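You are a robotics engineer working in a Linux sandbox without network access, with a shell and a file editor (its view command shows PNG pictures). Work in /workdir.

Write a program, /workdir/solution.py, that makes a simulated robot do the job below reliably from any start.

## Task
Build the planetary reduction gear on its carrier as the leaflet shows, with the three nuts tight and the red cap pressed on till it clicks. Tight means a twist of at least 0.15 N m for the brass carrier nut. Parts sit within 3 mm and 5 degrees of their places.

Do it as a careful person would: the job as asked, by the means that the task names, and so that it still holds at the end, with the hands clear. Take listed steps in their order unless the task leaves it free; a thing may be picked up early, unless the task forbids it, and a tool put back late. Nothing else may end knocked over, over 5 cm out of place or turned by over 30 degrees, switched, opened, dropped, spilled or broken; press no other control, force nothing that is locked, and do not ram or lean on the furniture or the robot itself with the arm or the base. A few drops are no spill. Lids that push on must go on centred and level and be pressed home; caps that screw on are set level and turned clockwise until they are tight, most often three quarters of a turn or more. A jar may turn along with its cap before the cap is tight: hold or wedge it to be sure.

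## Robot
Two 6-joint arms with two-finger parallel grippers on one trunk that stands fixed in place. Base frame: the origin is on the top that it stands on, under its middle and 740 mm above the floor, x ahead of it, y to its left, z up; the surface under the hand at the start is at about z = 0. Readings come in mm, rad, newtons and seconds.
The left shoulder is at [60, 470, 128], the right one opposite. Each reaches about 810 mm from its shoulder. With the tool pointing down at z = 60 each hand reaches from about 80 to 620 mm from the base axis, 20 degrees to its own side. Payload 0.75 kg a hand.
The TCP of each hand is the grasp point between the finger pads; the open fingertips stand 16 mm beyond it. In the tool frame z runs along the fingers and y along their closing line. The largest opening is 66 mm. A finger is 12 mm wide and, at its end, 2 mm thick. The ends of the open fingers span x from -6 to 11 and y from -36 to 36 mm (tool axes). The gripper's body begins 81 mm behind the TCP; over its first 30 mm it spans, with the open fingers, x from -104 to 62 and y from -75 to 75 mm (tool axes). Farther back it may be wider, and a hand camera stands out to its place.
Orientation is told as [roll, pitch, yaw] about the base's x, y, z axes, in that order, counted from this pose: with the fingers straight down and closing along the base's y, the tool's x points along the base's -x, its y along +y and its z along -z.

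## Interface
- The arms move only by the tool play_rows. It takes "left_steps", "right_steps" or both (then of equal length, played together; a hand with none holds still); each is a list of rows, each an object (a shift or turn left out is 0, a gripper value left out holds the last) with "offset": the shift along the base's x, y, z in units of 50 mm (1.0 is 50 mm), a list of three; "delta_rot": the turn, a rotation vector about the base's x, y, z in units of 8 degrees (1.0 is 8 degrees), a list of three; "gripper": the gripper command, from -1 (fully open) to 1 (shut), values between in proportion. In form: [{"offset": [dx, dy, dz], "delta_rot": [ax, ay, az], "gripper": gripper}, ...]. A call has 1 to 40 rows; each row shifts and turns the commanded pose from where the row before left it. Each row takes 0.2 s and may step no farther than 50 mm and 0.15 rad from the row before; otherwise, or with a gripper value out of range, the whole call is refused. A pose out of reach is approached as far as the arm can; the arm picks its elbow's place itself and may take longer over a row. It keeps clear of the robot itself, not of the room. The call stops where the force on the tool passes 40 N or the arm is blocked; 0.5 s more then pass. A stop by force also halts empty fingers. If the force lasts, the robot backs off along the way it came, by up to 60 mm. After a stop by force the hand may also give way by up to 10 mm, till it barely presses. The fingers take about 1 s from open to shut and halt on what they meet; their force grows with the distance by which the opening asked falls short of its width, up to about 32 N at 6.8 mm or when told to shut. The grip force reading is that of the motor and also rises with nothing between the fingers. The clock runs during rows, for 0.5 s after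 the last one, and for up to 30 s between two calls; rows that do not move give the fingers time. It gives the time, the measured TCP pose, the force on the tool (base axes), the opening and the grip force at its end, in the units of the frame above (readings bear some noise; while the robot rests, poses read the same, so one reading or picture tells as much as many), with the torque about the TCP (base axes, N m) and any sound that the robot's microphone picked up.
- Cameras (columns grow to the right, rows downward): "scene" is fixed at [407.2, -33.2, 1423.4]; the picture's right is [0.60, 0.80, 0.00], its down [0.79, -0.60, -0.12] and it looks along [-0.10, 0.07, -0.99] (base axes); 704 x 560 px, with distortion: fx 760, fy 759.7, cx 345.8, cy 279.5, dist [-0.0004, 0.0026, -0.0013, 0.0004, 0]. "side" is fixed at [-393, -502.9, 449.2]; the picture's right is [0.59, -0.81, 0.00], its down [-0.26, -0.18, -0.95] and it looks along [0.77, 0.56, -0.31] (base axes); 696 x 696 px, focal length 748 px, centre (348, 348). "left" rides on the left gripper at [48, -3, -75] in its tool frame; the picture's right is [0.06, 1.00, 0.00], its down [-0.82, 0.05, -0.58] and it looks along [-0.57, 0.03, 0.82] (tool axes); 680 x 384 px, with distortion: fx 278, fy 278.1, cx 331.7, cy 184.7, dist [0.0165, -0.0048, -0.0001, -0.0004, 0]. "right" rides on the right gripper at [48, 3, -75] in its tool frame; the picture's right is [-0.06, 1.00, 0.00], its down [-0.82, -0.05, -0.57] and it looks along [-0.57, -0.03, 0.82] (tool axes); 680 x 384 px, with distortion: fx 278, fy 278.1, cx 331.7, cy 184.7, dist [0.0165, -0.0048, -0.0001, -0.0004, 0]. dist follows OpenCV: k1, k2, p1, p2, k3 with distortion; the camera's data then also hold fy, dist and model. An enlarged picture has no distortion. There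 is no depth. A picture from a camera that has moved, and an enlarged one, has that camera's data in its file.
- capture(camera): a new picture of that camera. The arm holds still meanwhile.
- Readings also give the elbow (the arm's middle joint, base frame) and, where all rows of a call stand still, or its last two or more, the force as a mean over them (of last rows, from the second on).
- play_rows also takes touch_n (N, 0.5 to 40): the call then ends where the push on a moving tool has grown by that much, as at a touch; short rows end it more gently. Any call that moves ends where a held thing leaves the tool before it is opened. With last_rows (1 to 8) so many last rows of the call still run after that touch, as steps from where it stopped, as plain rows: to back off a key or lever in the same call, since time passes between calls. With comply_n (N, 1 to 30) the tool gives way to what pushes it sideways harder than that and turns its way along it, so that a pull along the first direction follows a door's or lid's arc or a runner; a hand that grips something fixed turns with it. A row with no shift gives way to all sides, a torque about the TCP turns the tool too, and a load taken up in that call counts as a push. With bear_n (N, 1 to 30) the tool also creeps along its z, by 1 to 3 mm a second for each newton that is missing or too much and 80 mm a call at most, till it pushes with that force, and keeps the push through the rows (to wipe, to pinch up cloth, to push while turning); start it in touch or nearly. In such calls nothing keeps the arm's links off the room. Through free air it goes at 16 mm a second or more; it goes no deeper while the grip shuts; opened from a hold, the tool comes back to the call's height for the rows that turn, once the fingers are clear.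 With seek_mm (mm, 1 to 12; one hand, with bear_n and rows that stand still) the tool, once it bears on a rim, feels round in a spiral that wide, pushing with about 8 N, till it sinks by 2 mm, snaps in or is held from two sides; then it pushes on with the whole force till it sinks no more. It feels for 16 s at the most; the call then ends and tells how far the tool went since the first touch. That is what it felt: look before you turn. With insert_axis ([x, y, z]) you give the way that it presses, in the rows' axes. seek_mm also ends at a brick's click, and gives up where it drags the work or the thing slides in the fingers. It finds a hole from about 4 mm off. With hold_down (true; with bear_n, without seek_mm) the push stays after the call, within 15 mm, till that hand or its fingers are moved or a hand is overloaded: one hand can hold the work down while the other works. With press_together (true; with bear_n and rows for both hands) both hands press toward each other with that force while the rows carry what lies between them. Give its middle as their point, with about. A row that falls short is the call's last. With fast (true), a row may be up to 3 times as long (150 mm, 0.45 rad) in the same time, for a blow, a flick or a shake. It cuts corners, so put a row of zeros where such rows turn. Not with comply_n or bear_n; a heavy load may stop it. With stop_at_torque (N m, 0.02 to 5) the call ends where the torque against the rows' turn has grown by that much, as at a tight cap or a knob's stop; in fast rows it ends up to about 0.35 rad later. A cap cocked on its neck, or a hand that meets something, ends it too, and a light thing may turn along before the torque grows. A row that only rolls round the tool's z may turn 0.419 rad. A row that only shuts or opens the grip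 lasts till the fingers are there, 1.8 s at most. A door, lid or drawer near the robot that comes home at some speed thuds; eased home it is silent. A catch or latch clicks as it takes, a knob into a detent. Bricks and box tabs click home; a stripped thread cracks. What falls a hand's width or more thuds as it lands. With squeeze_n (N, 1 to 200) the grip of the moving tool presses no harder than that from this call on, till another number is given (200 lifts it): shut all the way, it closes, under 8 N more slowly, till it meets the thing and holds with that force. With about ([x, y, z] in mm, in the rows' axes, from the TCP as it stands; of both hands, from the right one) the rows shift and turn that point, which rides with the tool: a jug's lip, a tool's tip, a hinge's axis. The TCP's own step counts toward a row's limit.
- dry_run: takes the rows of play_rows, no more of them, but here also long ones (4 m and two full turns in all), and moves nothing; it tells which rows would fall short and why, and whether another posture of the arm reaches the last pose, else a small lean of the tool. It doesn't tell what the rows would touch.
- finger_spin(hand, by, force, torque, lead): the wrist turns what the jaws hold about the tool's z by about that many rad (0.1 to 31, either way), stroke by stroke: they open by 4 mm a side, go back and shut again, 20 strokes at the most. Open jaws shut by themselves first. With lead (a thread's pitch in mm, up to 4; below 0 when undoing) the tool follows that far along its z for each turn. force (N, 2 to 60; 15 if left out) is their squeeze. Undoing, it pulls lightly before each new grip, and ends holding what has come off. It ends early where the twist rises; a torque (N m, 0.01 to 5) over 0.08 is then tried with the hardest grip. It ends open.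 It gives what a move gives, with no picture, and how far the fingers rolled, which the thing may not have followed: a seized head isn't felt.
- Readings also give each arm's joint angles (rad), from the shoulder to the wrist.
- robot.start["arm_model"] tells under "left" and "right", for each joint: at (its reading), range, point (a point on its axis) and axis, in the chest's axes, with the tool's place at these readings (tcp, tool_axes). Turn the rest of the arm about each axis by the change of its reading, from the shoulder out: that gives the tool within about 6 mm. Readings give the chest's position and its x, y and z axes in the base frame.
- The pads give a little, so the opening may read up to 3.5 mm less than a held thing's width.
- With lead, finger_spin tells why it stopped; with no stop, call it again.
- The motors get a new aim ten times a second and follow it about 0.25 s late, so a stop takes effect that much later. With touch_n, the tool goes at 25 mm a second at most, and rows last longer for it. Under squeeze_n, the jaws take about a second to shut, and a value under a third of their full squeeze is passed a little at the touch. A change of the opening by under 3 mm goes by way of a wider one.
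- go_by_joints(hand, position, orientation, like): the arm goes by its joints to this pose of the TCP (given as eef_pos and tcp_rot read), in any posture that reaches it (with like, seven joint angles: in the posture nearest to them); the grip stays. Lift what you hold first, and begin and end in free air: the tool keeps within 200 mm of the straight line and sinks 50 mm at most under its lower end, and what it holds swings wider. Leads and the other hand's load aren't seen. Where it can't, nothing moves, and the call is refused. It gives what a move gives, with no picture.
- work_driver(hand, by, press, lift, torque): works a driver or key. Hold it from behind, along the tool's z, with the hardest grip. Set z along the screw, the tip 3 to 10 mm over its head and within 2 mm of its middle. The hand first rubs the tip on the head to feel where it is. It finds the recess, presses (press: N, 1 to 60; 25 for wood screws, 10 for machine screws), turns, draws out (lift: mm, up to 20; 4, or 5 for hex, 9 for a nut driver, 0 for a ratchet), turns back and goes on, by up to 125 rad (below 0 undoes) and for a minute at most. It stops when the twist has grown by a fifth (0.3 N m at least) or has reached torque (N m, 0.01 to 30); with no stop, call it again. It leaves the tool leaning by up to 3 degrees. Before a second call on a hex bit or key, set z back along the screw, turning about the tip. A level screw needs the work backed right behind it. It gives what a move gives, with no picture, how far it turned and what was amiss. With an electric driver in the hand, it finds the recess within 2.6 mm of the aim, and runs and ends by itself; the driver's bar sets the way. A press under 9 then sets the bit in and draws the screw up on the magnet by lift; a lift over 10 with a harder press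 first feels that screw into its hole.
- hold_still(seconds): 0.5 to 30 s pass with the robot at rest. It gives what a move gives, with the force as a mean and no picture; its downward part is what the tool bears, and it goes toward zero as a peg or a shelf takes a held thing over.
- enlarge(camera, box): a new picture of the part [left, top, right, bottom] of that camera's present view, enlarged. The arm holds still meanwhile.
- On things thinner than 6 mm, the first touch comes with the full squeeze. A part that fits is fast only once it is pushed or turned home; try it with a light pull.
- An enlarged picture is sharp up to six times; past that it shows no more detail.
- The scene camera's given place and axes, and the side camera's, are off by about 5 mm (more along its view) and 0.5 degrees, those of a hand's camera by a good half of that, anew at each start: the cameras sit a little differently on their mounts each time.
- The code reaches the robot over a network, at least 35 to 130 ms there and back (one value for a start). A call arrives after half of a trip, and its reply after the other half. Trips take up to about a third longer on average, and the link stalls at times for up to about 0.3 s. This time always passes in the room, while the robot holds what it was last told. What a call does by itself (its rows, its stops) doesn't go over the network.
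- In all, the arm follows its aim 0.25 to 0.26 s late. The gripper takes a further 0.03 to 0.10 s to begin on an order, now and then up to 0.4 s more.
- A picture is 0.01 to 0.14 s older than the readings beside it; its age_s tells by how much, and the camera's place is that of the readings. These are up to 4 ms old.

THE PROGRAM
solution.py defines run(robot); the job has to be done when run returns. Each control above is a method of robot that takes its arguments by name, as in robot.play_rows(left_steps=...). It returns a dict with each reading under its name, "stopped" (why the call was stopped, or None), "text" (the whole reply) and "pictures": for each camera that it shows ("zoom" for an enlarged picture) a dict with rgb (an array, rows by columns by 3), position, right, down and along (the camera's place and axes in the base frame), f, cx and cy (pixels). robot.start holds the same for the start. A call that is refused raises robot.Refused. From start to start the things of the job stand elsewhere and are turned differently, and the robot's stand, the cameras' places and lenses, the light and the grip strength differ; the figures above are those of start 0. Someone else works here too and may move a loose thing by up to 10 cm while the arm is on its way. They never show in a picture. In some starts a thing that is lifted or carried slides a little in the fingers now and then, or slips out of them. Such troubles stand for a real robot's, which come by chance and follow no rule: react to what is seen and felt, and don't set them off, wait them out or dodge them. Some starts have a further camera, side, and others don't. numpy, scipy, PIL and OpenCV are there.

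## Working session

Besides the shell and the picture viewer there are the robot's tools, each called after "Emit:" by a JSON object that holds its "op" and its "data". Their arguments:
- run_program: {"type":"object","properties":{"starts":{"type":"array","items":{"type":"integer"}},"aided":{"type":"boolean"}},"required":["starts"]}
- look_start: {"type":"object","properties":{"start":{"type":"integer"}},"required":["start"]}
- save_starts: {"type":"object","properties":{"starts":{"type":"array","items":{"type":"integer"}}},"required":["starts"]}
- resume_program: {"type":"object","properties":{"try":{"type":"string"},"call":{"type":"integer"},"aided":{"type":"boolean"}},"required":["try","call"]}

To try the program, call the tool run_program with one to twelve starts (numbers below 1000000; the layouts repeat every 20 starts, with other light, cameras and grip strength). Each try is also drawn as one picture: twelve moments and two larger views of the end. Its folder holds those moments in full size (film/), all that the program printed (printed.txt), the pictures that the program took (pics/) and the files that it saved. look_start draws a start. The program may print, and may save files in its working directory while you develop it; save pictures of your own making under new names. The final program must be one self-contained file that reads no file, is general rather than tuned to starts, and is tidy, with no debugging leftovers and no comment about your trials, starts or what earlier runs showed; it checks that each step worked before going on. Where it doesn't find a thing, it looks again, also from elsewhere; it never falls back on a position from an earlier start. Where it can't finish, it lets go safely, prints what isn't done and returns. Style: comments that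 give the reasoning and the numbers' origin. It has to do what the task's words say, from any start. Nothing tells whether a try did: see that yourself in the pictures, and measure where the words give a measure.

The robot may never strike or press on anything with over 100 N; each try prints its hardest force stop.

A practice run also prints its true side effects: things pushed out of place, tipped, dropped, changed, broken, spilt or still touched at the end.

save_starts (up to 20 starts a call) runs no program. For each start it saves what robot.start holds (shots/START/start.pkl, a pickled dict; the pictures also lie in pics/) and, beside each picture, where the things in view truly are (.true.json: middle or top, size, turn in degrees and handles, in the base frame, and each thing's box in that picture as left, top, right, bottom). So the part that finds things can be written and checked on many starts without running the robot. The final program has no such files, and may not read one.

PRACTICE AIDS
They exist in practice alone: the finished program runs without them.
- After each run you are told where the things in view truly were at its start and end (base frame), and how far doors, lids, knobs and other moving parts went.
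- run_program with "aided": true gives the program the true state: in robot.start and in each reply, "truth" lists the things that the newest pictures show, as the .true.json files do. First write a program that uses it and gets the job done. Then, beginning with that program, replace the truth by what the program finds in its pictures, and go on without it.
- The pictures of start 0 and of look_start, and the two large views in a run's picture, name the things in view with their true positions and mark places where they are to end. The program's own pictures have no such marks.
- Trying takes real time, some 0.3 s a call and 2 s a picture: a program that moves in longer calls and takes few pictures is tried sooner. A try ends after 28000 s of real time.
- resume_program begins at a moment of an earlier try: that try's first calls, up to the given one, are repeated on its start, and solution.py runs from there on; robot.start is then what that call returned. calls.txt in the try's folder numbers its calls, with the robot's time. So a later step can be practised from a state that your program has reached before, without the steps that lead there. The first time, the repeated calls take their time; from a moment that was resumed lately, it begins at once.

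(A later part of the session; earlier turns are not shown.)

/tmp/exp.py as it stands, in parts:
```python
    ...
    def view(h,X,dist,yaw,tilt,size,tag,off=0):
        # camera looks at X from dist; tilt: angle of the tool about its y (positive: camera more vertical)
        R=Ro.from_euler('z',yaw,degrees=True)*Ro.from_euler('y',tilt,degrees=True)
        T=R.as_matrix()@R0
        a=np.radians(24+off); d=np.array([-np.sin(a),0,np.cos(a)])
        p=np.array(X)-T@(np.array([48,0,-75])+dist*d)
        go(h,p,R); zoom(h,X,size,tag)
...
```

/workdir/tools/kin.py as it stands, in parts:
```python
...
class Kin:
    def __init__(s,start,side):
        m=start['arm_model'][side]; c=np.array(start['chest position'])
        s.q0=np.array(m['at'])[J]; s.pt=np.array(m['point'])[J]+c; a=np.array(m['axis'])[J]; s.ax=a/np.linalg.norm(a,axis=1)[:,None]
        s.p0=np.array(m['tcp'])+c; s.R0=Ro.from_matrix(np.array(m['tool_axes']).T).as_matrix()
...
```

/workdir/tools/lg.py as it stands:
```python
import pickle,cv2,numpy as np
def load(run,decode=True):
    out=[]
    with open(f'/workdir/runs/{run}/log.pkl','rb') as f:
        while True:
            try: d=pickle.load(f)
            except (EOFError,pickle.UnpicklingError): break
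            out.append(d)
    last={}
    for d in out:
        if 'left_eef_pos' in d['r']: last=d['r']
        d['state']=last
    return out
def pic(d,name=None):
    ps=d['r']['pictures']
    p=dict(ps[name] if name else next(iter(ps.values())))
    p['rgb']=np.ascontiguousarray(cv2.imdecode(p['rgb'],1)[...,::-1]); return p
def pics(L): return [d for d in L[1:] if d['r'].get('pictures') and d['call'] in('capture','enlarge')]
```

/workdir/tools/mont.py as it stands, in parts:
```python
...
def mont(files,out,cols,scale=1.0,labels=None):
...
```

View /workdir/view/a.png

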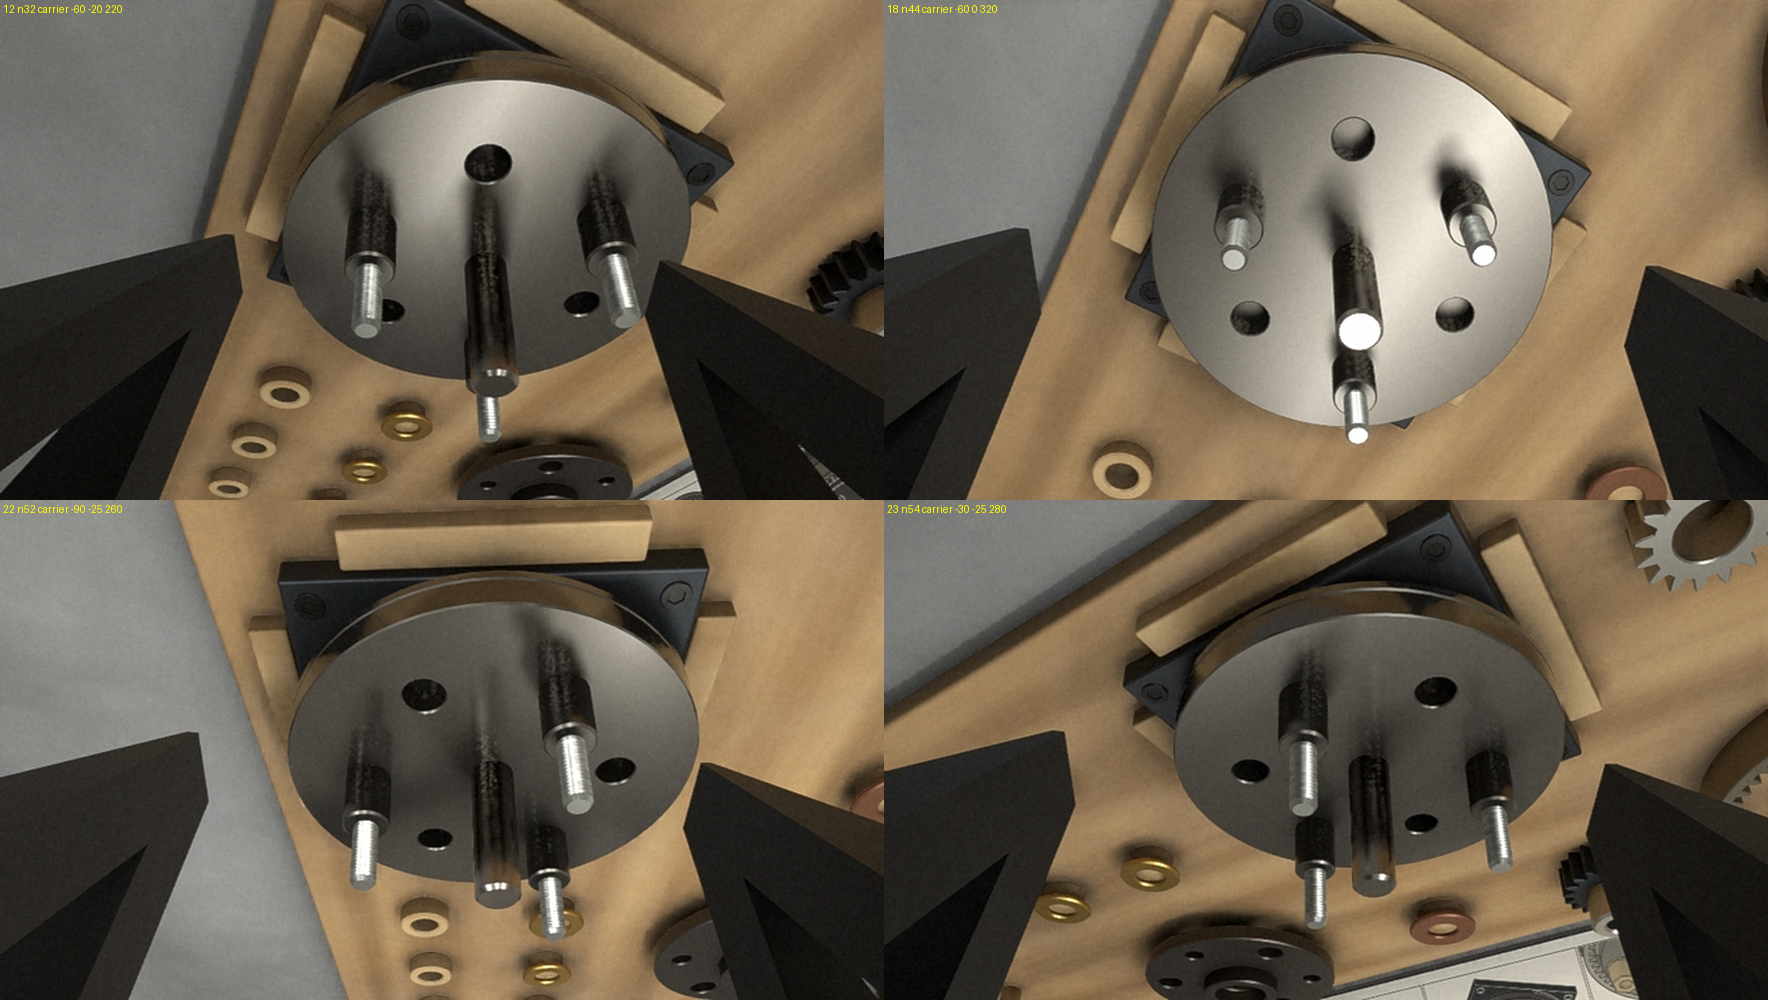

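```bash
cd /workdir; cat > src/a_base.py <<'E'
import cv2
import numpy as np
from scipy.spatial.transform import Rotation

cv2.setNumThreads(1)
X, Y, Z = np.eye(3)
DEG = np.pi / 180


# --------------------------------------------------------------------------------------------
# Poses: 4 x 4 matrices, mm and rad
# --------------------------------------------------------------------------------------------

def turn(vector):
    return cv2.Rodrigues(np.asarray(vector, float))[0]


def turn_vector(R):
    return Rotation.from_matrix(R).as_rotvec()


def pose(p=(0, 0, 0), R=None):
    T = np.eye(4)
    T[:3, 3] = p
    if R is not None:
        T[:3, :3] = R
    return T


def inv(T):
    return pose(-T[:3, :3].T @ T[:3, 3], T[:3, :3].T)


def apply(T, points):
    return np.asarray(points, float) @ T[:3, :3].T + T[:3, 3]


def nudged(T, step):
    """T shifted and turned by six numbers in its own axes."""
    return T @ pose(step[:3], turn(step[3:]))


def step_between(A, B):
    D = inv(A) @ B
    return np.r_[D[:3, 3], turn_vector(D[:3, :3])]


def unit(v):
    return np.asarray(v, float) / max(np.linalg.norm(v), 1e-9)


def wrap(a, period=2 * np.pi):
    return (a + period / 2) % period - period / 2


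def polar(radius, angle, z=0.0):
    return np.array([radius * np.cos(angle), radius * np.sin(angle), z])


def heading(v):
    return float(np.arctan2(v[1], v[0]))


def align(a, b):
    """The smallest turn that takes direction a to direction b."""
    axis = np.cross(a, b)
    return turn(unit(axis) * np.arctan2(np.linalg.norm(axis), np.dot(a, b)))
E
cat > src/b_vision.py <<'E'


# --------------------------------------------------------------------------------------------
# Seeing: edge models of known things are fitted to the sharp edges of a picture. Bare metal
# mirrors whatever is round it, so its outline is trusted and its shade is not.
# --------------------------------------------------------------------------------------------

class Shape:
    """The edges that a thing shows, and the upright cylinders with which it hides others."""

    def __init__(self):
        self.points, self.along, self.length = np.zeros((0, 3)), np.zeros((0, 3)), np.zeros(0)
        self.rods, self.solids = [], []

    def _add(self, points, along, length):
        self.points = np.vstack([self.points, points])
        self.along = np.vstack([self.along, along])
        self.length = np.r_[self.length, np.full(len(points), length)]
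        return self

    def ring(self, r, z, at=(0, 0), weight=1.0):
        n = int(np.clip(4 * r, 28, 150))
        a = (np.arange(n) + 0.5) * 2 * np.pi / n
        return self._add(np.c_[at[0] + r * np.cos(a), at[1] + r * np.sin(a), np.full(n, z)],
                         np.c_[-np.sin(a), np.cos(a), np.zeros(n)], weight * 2 * np.pi * r / n)

    def line(self, a, b, spacing=1.5, weight=1.0):
        a, b = np.array(a, float), np.array(b, float)
        n = max(1, round(np.linalg.norm(b - a) / spacing))
        return self._add(a + np.outer((np.arange(n) + 0.5) / n, b - a), np.tile(unit(b - a), (n, 1)),
                         weight * np.linalg.norm(b - a) / n)

    def loop(self, corners, spacing=1.5, weight=1.0):
        for a, b in zip(corners, np.roll(corners, -1, axis=0)):
            self.line(a, b, spacing, weight)
        return self

    def rod(self, r, z0, z1, at=(0, 0)):
        """The two sides of a cylinder's outline, which depend on where it is seen from."""
        self.rods.append((at[0], at[1], r, z0, z1))
        return self

    def solid(self, r, z0, z1, at=(0, 0), holes=()):
        self.solids.append((at[0], at[1], r, z0, z1, holes))
        return self

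    def hides(self, points, eye):
        """Which points are hidden from the eye (both in this shape's axes)."""
        ray = eye - points
        rise = np.where(np.abs(ray[:, 2]) < 1e-6, 1e-6, ray[:, 2])
        flat = np.maximum((ray[:, :2] ** 2).sum(1), 1e-9)
        hidden = np.zeros(len(points), bool)
        skin = 0.06  # an edge must not be hidden by the face that it lies on
        for x, y, r, z0, z1, holes in self.solids:
            ta, tb = (z0 + skin - points[:, 2]) / rise, (z1 - skin - points[:, 2]) / rise
            t0, t1 = np.maximum(np.minimum(ta, tb), 0), np.minimum(np.maximum(ta, tb), 1)
            off = points[:, :2] - (x, y)
            t = np.clip(-(off * ray[:, :2]).sum(1) / flat, t0, np.maximum(t0, t1))
            hit = (t1 > t0) & (((off + t[:, None] * ray[:, :2]) ** 2).sum(1) < (r - skin) ** 2)
            for hx, hy, hr in holes:
                off = points[:, :2] - (hx, hy)
                ends = [((off + s[:, None] * ray[:, :2]) ** 2).sum(1) for s in (t0, t1)]
                hit &= np.maximum(*ends) > (hr + skin) ** 2
            hidden |= hit
        return hidden

    def edges(self, eye):
        """Points, directions and lengths of the edges seen from the eye."""
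        points, along, length = [self.points], [self.along], [self.length]
        for x, y, r, z0, z1 in self.rods:
            off = eye[:2] - (x, y)
            if np.hypot(*off) > r:
                n = max(2, round((z1 - z0) / 1.2))
                z = z0 + (np.arange(n) + 0.5) * (z1 - z0) / n
                for side in (-1, 1):
                    foot = polar(r, heading(off) + side * np.arccos(r / np.hypot(*off))) + (x, y, 0)
                    points.append(foot + np.outer(z, Z))
                    along.append(np.tile(Z, (n, 1)))
                    length.append(np.full(n, (z1 - z0) / n))
        points, along, length = np.vstack(points), np.vstack(along), np.concatenate(length)
        seen = ~self.hides(points, eye)
        return points[seen], along[seen], length[seen]


class View:
    """A picture without distortion, with the strength and direction of its edges."""
    BINS = 8

    def __init__(self, picture):
        self.rgb = picture['rgb']
        self.f, self.centre = float(picture['f']), np.array([picture['cx'], picture['cy']], float)
        if 'dist' in picture:
            K = np.array([[self.f, 0, self.centre[0]], [0, picture['fy'], self.centre[1]], [0, 0, 1]])
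            pinhole = np.array([[self.f, 0, self.centre[0]], [0, self.f, self.centre[1]], [0, 0, 1]])
            self.rgb = cv2.undistort(self.rgb, K, np.asarray(picture['dist'], float), None, pinhole)
        axes = np.array([picture['right'], picture['down'], picture['along']], float).T
        self.read = pose(picture['position'], Rotation.from_matrix(axes).as_matrix())
        self.size = np.array(self.rgb.shape[1::-1])
        self.blind = np.zeros(self.rgb.shape[:2], np.uint8)  # where the fingers are
        self.hiders = []                                     # (shape, pose in the camera's axes)
        # The root evens out the grain between dark and bright places.
        smooth = cv2.GaussianBlur(np.sqrt(self.rgb.astype(np.float32) + 8), (0, 0), 0.8)
        gx, gy = (cv2.Scharr(smooth, cv2.CV_32F, *d, scale=1 / 32) for d in ((1, 0), (0, 1)))
        self.tensor = np.dstack([(gx * gx).sum(2), (gx * gy).sum(2), (gy * gy).sum(2)])
        self.floor = 14 * float(np.median((self.tensor[::4, ::4, 0] + self.tensor[::4, ::4, 2]))) + 0.004
        self._maps = {}

    def project(self, points):
        return self.centre + self.f * points[..., :2] / np.maximum(points[..., 2:], 1e-3)

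    def ray(self, pixel):
        return np.r_[(np.asarray(pixel, float) - self.centre) / self.f, 1.0]

    def outline(self, shape, T, others=()):
        """The edges of shape at T (camera's axes) that this picture should show."""
        eye = inv(T)[:3, 3]
        points, along, length = shape.edges(eye)
        P, D = apply(T, points), along @ T[:3, :3].T
        uv = self.project(P)
        keep = (P[:, 2] > 20) & (uv > 3).all(1) & (uv < self.size - 4).all(1)
        keep[keep] = self.blind[uv[keep, 1].astype(int), uv[keep, 0].astype(int)] == 0
        for other, where in (*self.hiders, *others):
            if other is not shape and keep.any():
                back = inv(where)
                keep[keep] = ~other.hides(apply(back, P[keep]), back[:3, 3])
        points, P, D, uv, length = points[keep], P[keep], D[keep], uv[keep], length[keep]
        tangent = self.f * (D[:, :2] - P[:, :2] * D[:, 2:] / P[:, 2:]) / P[:, 2:]
        scale = np.maximum(np.linalg.norm(tangent, axis=1), 1e-6)
        normal = np.c_[-tangent[:, 1], tangent[:, 0]] / scale[:, None]
        return points, P, uv, normal, length * scale

    def crossings(self, uv, normal, reach):
        """Along each normal: where edges of that direction cross it, and how clear each is."""
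        s = np.arange(-np.ceil(reach) - 1, np.ceil(reach) + 1.1, 1.0, dtype=np.float32)
        at = (uv[:, None, :] + s[None, :, None] * normal[:, None, :]).astype(np.float32)
        t = cv2.remap(self.tensor, at[..., 0], at[..., 1], cv2.INTER_LINEAR)
        nx, ny = normal[:, :1], normal[:, 1:]
        power = np.maximum(t[..., 0] * nx * nx + 2 * t[..., 1] * nx * ny + t[..., 2] * ny * ny, 0)
        g = np.sqrt(power)
        before, mid, after = g[:, :-2], g[:, 1:-1], g[:, 2:]
        peak = (mid >= before) & (mid > after)
        shift = 0.5 * (before - after) / np.minimum(before - 2 * mid + after, -1e-9)
        square = (power / (t[..., 0] + t[..., 2] + 1e-9))[:, 1:-1] ** 4
        clear = np.where(peak, square * mid ** 2 / (mid ** 2 + self.floor), 0)
        return s[1:-1] + np.where(peak, shift, 0), clear

    def direction_maps(self, slack):
        """Per direction: how clear an edge of that direction lies within slack pixels."""
        if slack not in self._maps:
            a, b, c = cv2.split(self.tensor)
            power = a + c
            g = np.sqrt(power)
            sharp = np.clip(3 * (g - cv2.blur(g, (7, 7))) / (g + 1e-6), 0, 1)  # not soft shadows
            clear = sharp * power / (power + self.floor)
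            cos2, sin2 = (a - c) / (power + 1e-9), 2 * b / (power + 1e-9)
            kernel = np.ones((2 * slack + 1,) * 2, np.uint8)
            maps = []
            for k in range(self.BINS):
                angle = 2 * np.pi * k / self.BINS
                fits = np.clip((cos2 * np.float32(np.cos(angle)) + sin2 * np.float32(np.sin(angle)) - 0.6) / 0.3, 0, 1)
                maps.append(cv2.blur(cv2.dilate(clear * fits, kernel), (3, 3)))
            self._maps[slack] = np.array(maps)
        return self._maps[slack]

    def slide(self, shape, T, reach, slack=2, others=(), most=160):
        """Slides the outline over the picture: the scores and the shifts (pixels) that gave them."""
        _, _, uv, normal, length = self.outline(shape, T, others)
        if len(uv) < 8:
            return np.zeros(1), np.zeros((1, 2))
        marks = np.searchsorted(np.cumsum(length), (np.arange(most) + 0.5) * length.sum() / most)
        uv, normal = uv[marks], normal[marks]
        k = np.round(np.arctan2(normal[:, 1], normal[:, 0]) * self.BINS / np.pi).astype(int) % self.BINS
        steps = np.arange(-(reach // slack), reach // slack + 1, dtype=int) * slack
        u = np.clip(np.round(uv[:, :1]).astype(int) + steps, 0, self.size[0] - 1)
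        v = np.clip(np.round(uv[:, 1:]).astype(int) + steps, 0, self.size[1] - 1)
        score = self.direction_maps(slack)[k[:, None, None], v[:, :, None], u[:, None, :]].mean(0)
        return score.ravel(), np.dstack(np.meshgrid(steps, steps)).reshape(-1, 2)

    def fit(self, shape, T, spread, reach=8.0, others=(), expected=None, noise=0.7):
        """Moves T till the outline lies on the picture's edges.

        spread says how far (three mm, three rad, in the shape's axes) T may be from expected. The
        pull of each edge fades with its distance, over a range that narrows from reach to a pixel.
        """
        expected = T if expected is None else expected
        belief = np.diag(1 / np.asarray(spread, float) ** 2)
        found = Fit(T, 0.0, 0.0, np.linalg.inv(belief))
        ranges = [reach]
        while ranges[-1] > 1.0:
            ranges.append(max(ranges[-1] / 2, 1.0))
        for width in ranges + [1.0]:
            points, P, uv, normal, length = self.outline(shape, T, others)
            if len(uv) < 8:
                return found
            offsets, clear = self.crossings(uv, normal, 2.5 * width)
            push = self.f * np.c_[normal, -(normal * P[:, :2]).sum(1) / P[:, 2]] / P[:, 2:] @ T[:3, :3]
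            J = np.c_[push, np.cross(points, push)]
            count = length / 12  # errors along an edge are alike over about 12 pixels
            strayed, step = step_between(expected, T), np.zeros(6)
            for _ in range(4):
                pull = clear * np.exp(-0.5 * ((offsets - (J @ step)[:, None]) / width) ** 2)
                total = pull.sum(1)
                target = (pull * offsets).sum(1) / (total + 1e-9)
                weight = count * total / (total + 0.25) / max(noise, 0.5 * width) ** 2
                information = J.T @ (weight[:, None] * J) + belief
                step = np.linalg.solve(information, J.T @ (weight * target) - belief @ strayed)
            T = nudged(T, step)
        match = (clear * np.exp(-0.5 * ((offsets - (J @ step)[:, None]) / 1.2) ** 2)).max(1)
        return Fit(T, float(match @ length / length.sum()), float(length.sum()), np.linalg.inv(information))


class Fit:
    """A fitted pose, the share of the outline that was found, its length (pixels) and the pose's covariance."""

    def __init__(self, T, score, length, covariance):
        self.T, self.score, self.length, self.covariance = T, score, length, covariance
E
cat > tools/vz.py <<'E'
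import sys; sys.path.insert(0,'/workdir/tools')
import numpy as np, cv2
from lg import *; from mont import mont
np.set_printoptions(precision=2,suppress=True,linewidth=200)
def draw(view,items,scale=2,img=None):
    img=cv2.resize(view.rgb,None,fx=scale,fy=scale,interpolation=cv2.INTER_CUBIC) if img is None else img
    cols=[(0,255,0),(255,0,255),(0,255,255),(255,80,80),(255,255,0),(80,120,255)]
    for k,(shape,T) in enumerate(items):
        _,_,uv,n,_=view.outline(shape,T)
        for p in uv: cv2.circle(img,tuple(np.round(((p+0.5)*scale-0.5)*16).astype(int)),14,cols[k%6],-1,cv2.LINE_AA,4)
    return img
E
cat > /tmp/c1.py <<'E'
exec(open('/workdir/src/a_base.py').read()+open('/workdir/src/b_vision.py').read()+open('/workdir/tools/vz.py').read())
D=dict(R=66,RH=6.6,RC=40.5,RS=7.1,HS=50,CS=1,RP=7.5,HP=21,RT=4,HT=45,CT=.8,TD=9,B=59,ZB=-13,RB=52,RK=4.4,RC2=40.5)
def carrier(D):
    s=Shape(); g=type('o',(),D)
    s.ring(g.R,0).ring(g.R,-g.TD,weight=.3).solid(g.R,-g.TD,0)
    s.rod(g.RS,0,g.HS-g.CS).ring(g.RS-g.CS,g.HS).ring(g.RS,g.HS-g.CS).solid(g.RS,0,g.HS-g.CS)
    for k in range(3):
        s.ring(g.RH,0,polar(g.RC,k*120*DEG))
        a=polar(g.RC2,(60+k*120)*DEG)
        s.rod(g.RP,0,g.HP,a).ring(g.RP,g.HP,a).solid(g.RP,0,g.HP,a)
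        s.rod(g.RT,g.HP,g.HT-g.CT,a).ring(g.RT-g.CT,g.HT,a).solid(g.RT,g.HP,g.HT-g.CT,a)
    s.loop([[g.B*a,g.B*b,g.ZB] for a,b in((1,1),(-1,1),(-1,-1),(1,-1))],3)
    for a,b in((1,1),(-1,1),(-1,-1),(1,-1)): s.ring(g.RK,g.ZB,(a*g.RB,b*g.RB))
    return s
def shifted(view,T,d):
    T=T.copy(); T[:2,3]+=d*T[2,3]/view.f; return T
E
cat > /tmp/c2.py <<'E'
exec(open('/tmp/c1.py').read())
import time
L=load('005_start4'); P=pics(L); ims=[]
S=carrier(D)
for i in (10,12,18,22):
    t=time.time()
    v=View(pic(P[i])); T=inv(v.read)@pose([250,75,38])
    sc,sh=v.slide(S,T,80,3); k=sc.argmax(); T=shifted(v,T,sh[k])
    f=v.fit(S,T,[10,10,10,.1,.1,.1],8); print(sc[k],sh[k],f.score,step_between(pose([250,75,38]),v.read@f.T),time.time()-t)
    ims.append(draw(v,[(S,f.T)]))
mont(ims,'view/a.png',2,0.7)
E
python3 /tmp/c2.py
```

```text
0.59812236 [33 -6] 0.5833966938845674 [ 9.35  9.37  0.43 -0.01  0.02  0.08] 0.10480427742004395
0.57871354 [39 -9] 0.48235412668587657 [12.1  11.19 -0.09 -0.01  0.05  0.09] 0.06301140785217285
0.6654742 [30 -6] 0.5896667302868639 [ 8.4   9.07 -1.1  -0.01  0.02  0.08] 0.05213761329650879
0.5936812 [36 -3] 0.5000274345476696 [13.38  3.72  3.76 -0.02  0.05  0.08] 0.05331563949584961
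```

View /workdir/view/a.png

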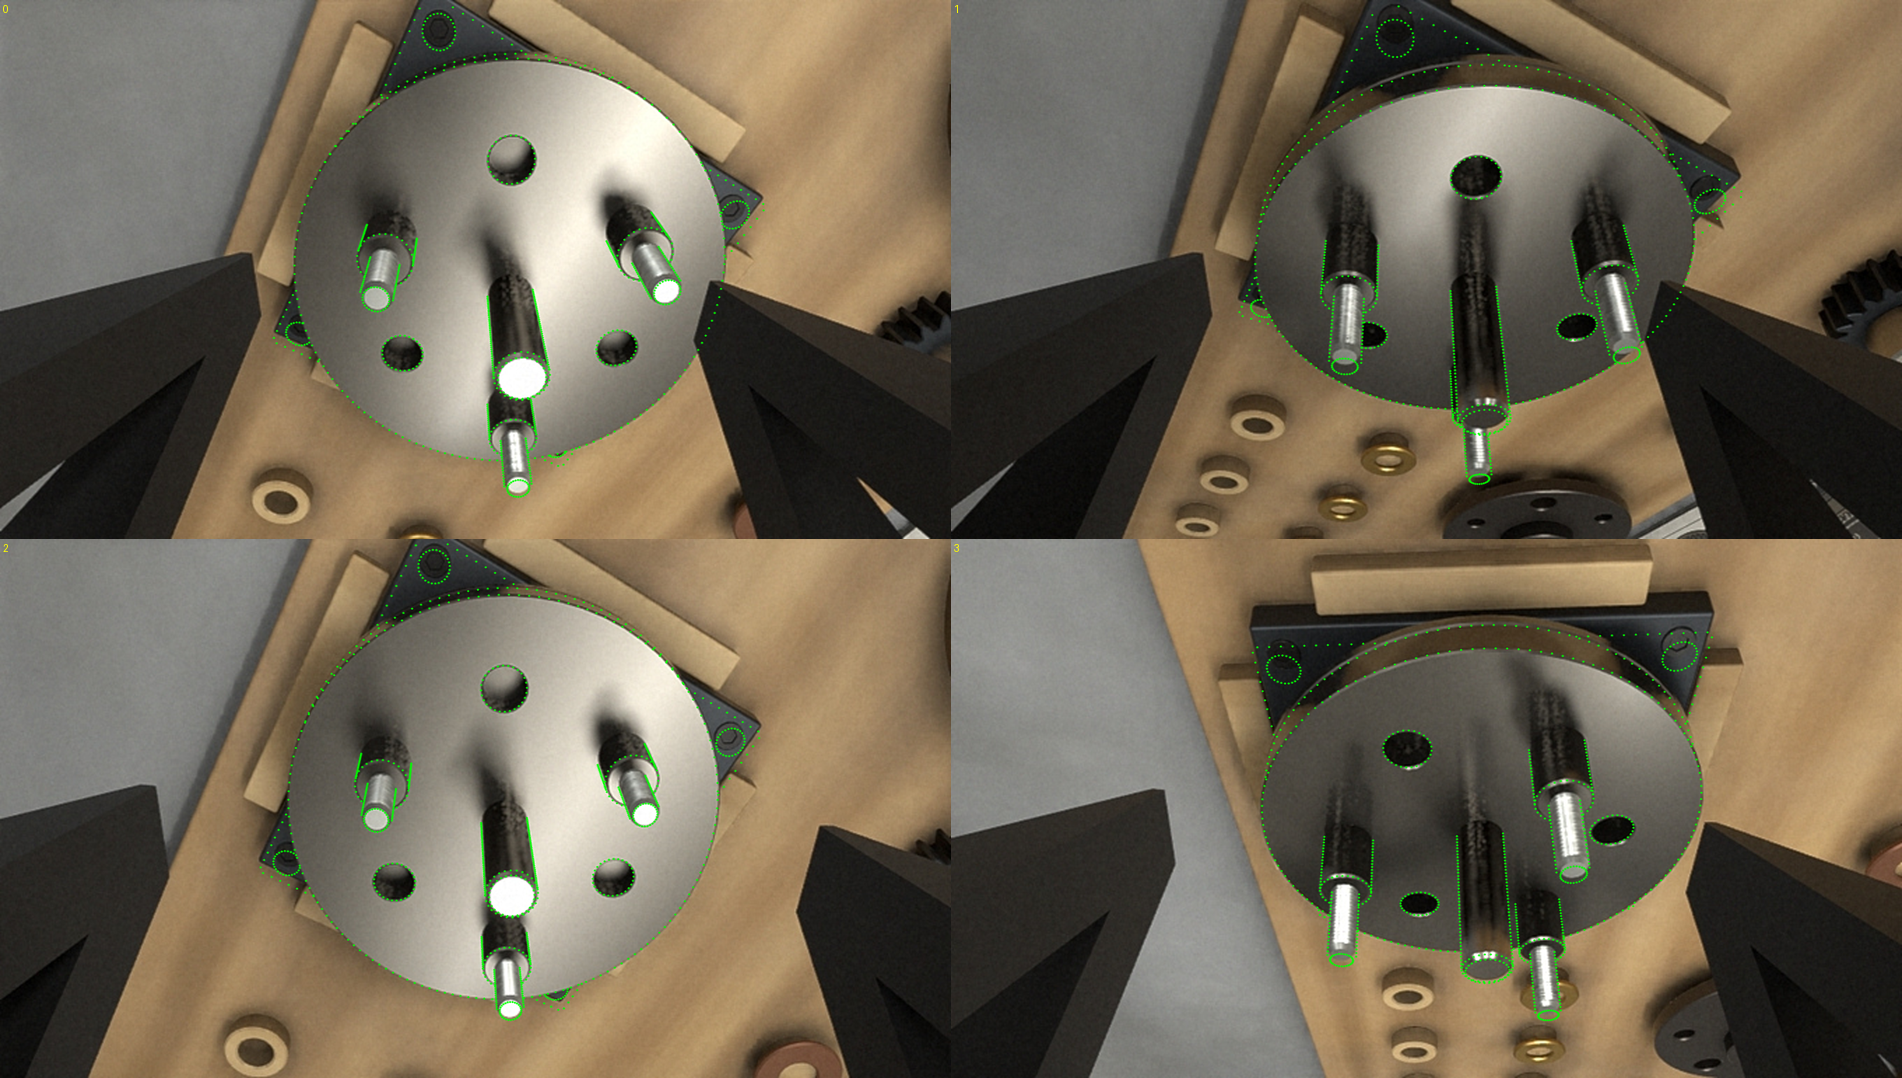

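```bash
cd /workdir; cat >> tools/vz.py <<'E'
def match(v,S,T,w=0.8):
    _,_,uv,n,l=v.outline(S,T)
    if len(uv)<5: return 0,1e-6
    o,c=v.crossings(uv,n,3*w)
    return (c*np.exp(-.5*(o/w)**2)).max(1)@l, l.sum()
def scan(build,D,key,vs,Ts,span,n=13,w=0.9):
    xs=D[key]+np.linspace(-span,span,n); sc=[]
    for x in xs:
        S=build({**D,key:x}); m=np.array([match(v,S,T,w) for v,T in zip(vs,Ts)]).sum(0); sc.append(m[0]/m[1])
    sc=np.array(sc); k=sc.argmax()
    if 0<k<n-1: return xs[k]+(xs[1]-xs[0])*0.5*(sc[k-1]-sc[k+1])/(sc[k-1]-2*sc[k]+sc[k+1])
    return xs[k]
def bundle(build,D,keys,vs,Ts,spread,iters=6,width=1.2):
    """joint Gauss-Newton over dims and poses, by numeric normal displacement"""
    from scipy.spatial import cKDTree
    D=dict(D); Ts=list(Ts); E=list(Ts)
    for it in range(iters):
        S=build(D); Sk=[build({**D,k:D[k]+0.01}) for k in keys]
        A=np.eye(len(keys))*1.0; b=np.zeros(len(keys)); keep=[]
        for v,T,E0 in zip(vs,Ts,E):
            pts,P,uv,n,l=v.outline(S,T)
            o,c=v.crossings(uv,n,3*width); pull=c*np.exp(-.5*(o/width)**2); tot=pull.sum(1); tg=(pull*o).sum(1)/(tot+1e-9); w=l/12*tot/(tot+.25)/.5
            push=v.f*np.c_[n,-(n*P[:,:2]).sum(1)/P[:,2]]/P[:,2:]@T[:3,:3]; J=np.c_[push,np.cross(pts,push)]
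            eye=inv(T)[:3,3]; K=[]
            def allpts(s):
                so=s.solids; s.solids=[]; p=s.edges(eye)[0]; s.solids=so; return p
            p0=allpts(S); idx=cKDTree(p0).query(pts)[1]
            for s in Sk:
                p1=allpts(s)
                K.append((((p1-p0)[idx]*push).sum(1)/0.01) if len(p1)==len(p0) else np.zeros(len(pts)))
            K=np.array(K).T; B=np.diag(1/np.array(spread,float)**2)
            H=J.T@(w[:,None]*J)+B; G=J.T@(w[:,None]*K); g=J.T@(w*tg)-B@step_between(E0,T); Hi=np.linalg.inv(H)
            A+=K.T@(w[:,None]*K)-G.T@Hi@G; b+=K.T@(w*tg)-G.T@Hi@g; keep.append((Hi,G,g))
        d=np.linalg.solve(A,b)*1.3
        for k,x in zip(keys,d): D[k]+=x
        Ts=[nudged(T,Hi@(g-G@d)) for T,(Hi,G,g) in zip(Ts,keep)]
    return D,Ts
def show(D): return ' '.join(f'{k}={v:.2f}' for k,v in D.items())
def shifted(view,T,d):
    T=T.copy(); T[:2,3]+=d*T[2,3]/view.f; return T
E
cat > /tmp/c2.py <<'E'
exec(open('/tmp/c1.py').read())
import pickle
D.update(HT=43,HS=49.5,HP=19.5,ZB=-18,TD=10,RP=7.1)
vs=[];Ts=[]
S=carrier(D)
for run in('005_start4','005_start24'):
  L=load(run); P=pics(L)
  for i in range(10,25):
    v=View(pic(P[i])); T=inv(v.read)@pose([250,75,38])
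    g=cv2.GaussianBlur(v.rgb,(0,0),3).max(2); m=(g<48).astype(np.uint8); n,lab=cv2.connectedComponents(m)
    ids=[k for k in set(lab[-1]) if k>0]; v.blind=cv2.dilate(np.isin(lab,ids).astype(np.uint8),np.ones((13,13)))
    best=None
    for yaw in(-.08,-.04,0,.04,.08):
        T0=T@pose(R=turn(Z*yaw)); sc,sh=v.slide(S,T0,90,3); k=sc.argmax()
        f=v.fit(S,shifted(v,T0,sh[k]),[10,10,10,.1,.1,.1],8)
        if best is None or f.score>best.score: best=f
    vs.append(v);Ts.append(best.T)
sp=[10,10,10,.1,.1,.1]
for k,s in(('HT',3),('HS',2),('HP',3),('ZB',5),('TD',3)): D[k]=scan(carrier,D,k,vs,Ts,s)
print(show(D))
Ts=[v.fit(carrier(D),T,sp,4).T for v,T in zip(vs,Ts)]
keys=[k for k in D if k!='RC']
D,Ts=bundle(carrier,D,keys,vs,Ts,sp,8,1.5); print(show(D))
D,Ts=bundle(carrier,D,keys,vs,Ts,sp,8,0.9); print(show(D))
S=carrier(D)
fs=[v.fit(S,T,sp,2) for v,T in zip(vs,Ts)]
for v,f in zip(vs,fs): 
    s=step_between(pose([250,75,38]),v.read@f.T); print(round(f.score,2),s[:3],s[3:]/DEG,np.sqrt(np.diag(f.covariance))*[1,1,1,57,57,57])
pickle.dump((D,[f.T for f in fs]),open('/tmp/car.pkl','wb'))
mont([draw(vs[i],[(S,fs[i].T)]) for i in(2,12,15,28)],'view/a.png',2,0.7)
E
time python3 /tmp/c2.py
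```

```text
R=66.00 RH=6.60 RC=40.50 RS=7.10 HS=48.89 CS=1.00 RP=7.10 HP=19.46 RT=4.00 HT=43.01 CT=0.80 TD=13.00 B=59.00 ZB=-18.55 RB=52.00 RK=4.40 RC2=40.50
R=65.73 RH=6.56 RC=40.50 RS=6.86 HS=48.18 CS=0.98 RP=7.29 HP=19.59 RT=3.85 HT=42.32 CT=0.78 TD=13.24 B=59.62 ZB=-19.64 RB=52.07 RK=4.53 RC2=40.58
R=65.74 RH=6.58 RC=40.50 RS=6.93 HS=48.33 CS=1.13 RP=7.45 HP=19.57 RT=3.94 HT=42.39 CT=0.92 TD=13.56 B=59.66 ZB=-19.68 RB=52.11 RK=4.64 RC2=40.58
0.74 [9.26 9.52 1.55] [-0.13  1.62  4.71] [0.04 0.04 0.1  0.07 0.07 0.05]
0.77 [8.91 8.78 3.04] [0.49 0.59 4.19] [0.04 0.03 0.1  0.06 0.07 0.05]
0.66 [11.97 11.35  0.02] [-0.49  2.71  4.78] [0.06 0.07 0.1  0.07 0.07 0.07]
0.72 [ 8.9  11.81  0.83] [-0.06  1.62  4.85] [0.04 0.03 0.1  0.07 0.08 0.05]
0.73 [ 7.59 12.75  1.03] [0.02 1.61 4.78] [0.04 0.03 0.1  0.07 0.07 0.05]
0.78 [ 4.79 12.59  1.35] [-0.02  1.56  4.51] [0.04 0.04 0.1  0.07 0.07 0.06]
0.79 [ 2.68 10.36  2.73] [0.17 2.58 4.4 ] [0.03 0.03 0.11 0.07 0.07 0.05]
0.8 [ 5.36 12.    2.41] [0.7  1.61 3.9 ] [0.04 0.03 0.14 0.07 0.07 0.05]
0.74 [8.26 9.47 0.48] [-0.15  1.52  4.18] [0.04 0.05 0.14 0.07 0.07 0.05]
0.69 [8.08 7.11 2.25] [-0.22  1.75  4.78] [0.03 0.04 0.1  0.07 0.06 0.05]
0.69 [7.21 6.29 3.33] [-0.21  1.46  4.77] [0.04 0.04 0.09 0.06 0.07 0.06]
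0.77 [6.19 6.94 0.05] [-0.92  0.85  4.15] [0.03 0.03 0.12 0.07 0.07 0.05]
0.65 [13.27  5.38  5.35] [-0.66  2.88  4.74] [0.04 0.1  0.1  0.08 0.06 0.06]
0.63 [11.83 19.53 -4.71] [-0.64  2.24  4.63] [0.13 0.07 0.12 0.07 0.08 0.07]
0.69 [9.65 9.65 1.98] [-0.09  1.55  5.  ] [0.04 0.03 0.08 0.07 0.07 0.07]
0.75 [ 9.4  12.    4.23] [-0.33  1.76  4.93] [0.04 0.04 0.1  0.07 0.07 0.05]
0.82 [ 9.6  10.6   6.82] [0.34 0.76 4.49] [0.04 0.03 0.1  0.06 0.06 0.05]
0.68 [11.75 14.63  2.21] [-0.8   2.92  4.91] [0.05 0.06 0.09 0.07 0.07 0.07]
0.76 [ 7.73 14.14  3.77] [-0.37  1.6   5.09] [0.04 0.03 0.09 0.06 0.07 0.05]
0.76 [ 5.44 13.49  4.08] [-0.23  1.4   4.97] [0.04 0.03 0.09 0.06 0.07 0.05]
0.76 [ 2.3  11.29  4.46] [-0.14  1.26  4.71] [0.04 0.04 0.1  0.07 0.07 0.06]
0.81 [1.15 9.96 6.12] [0.1  2.29 4.67] [0.03 0.03 0.11 0.06 0.06 0.05]
0.82 [ 4.11 12.81  6.31] [0.43 1.53 4.21] [0.04 0.03 0.13 0.07 0.07 0.05]
0.78 [ 8.26 11.64  3.46] [-0.39  1.83  4.35] [0.04 0.05 0.14 0.07 0.07 0.05]
0.74 [10.24  9.11  5.48] [-0.21  1.91  4.98] [0.03 0.04 0.09 0.07 0.06 0.05]
0.74 [10.15  6.73  6.04] [0.03 1.61 4.93] [0.04 0.04 0.09 0.06 0.06 0.06]
0.78 [8.27 6.63 3.79] [-0.68  0.92  4.42] [0.03 0.03 0.12 0.07 0.07 0.05]
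0.68 [14.51  8.17  7.25] [-0.69  3.23  4.78] [0.03 0.1  0.1  0.07 0.06 0.06]
0.68 [ 9.71 21.52 -3.09] [-0.93  2.4   4.67] [0.12 0.07 0.12 0.07 0.08 0.07]
0.76 [ 9.88 12.17  4.95] [-0.31  1.77  5.2 ] [0.04 0.03 0.08 0.07 0.07 0.07]
real	0m14.603s
user	0m14.241s
sys	0m0.547s
```

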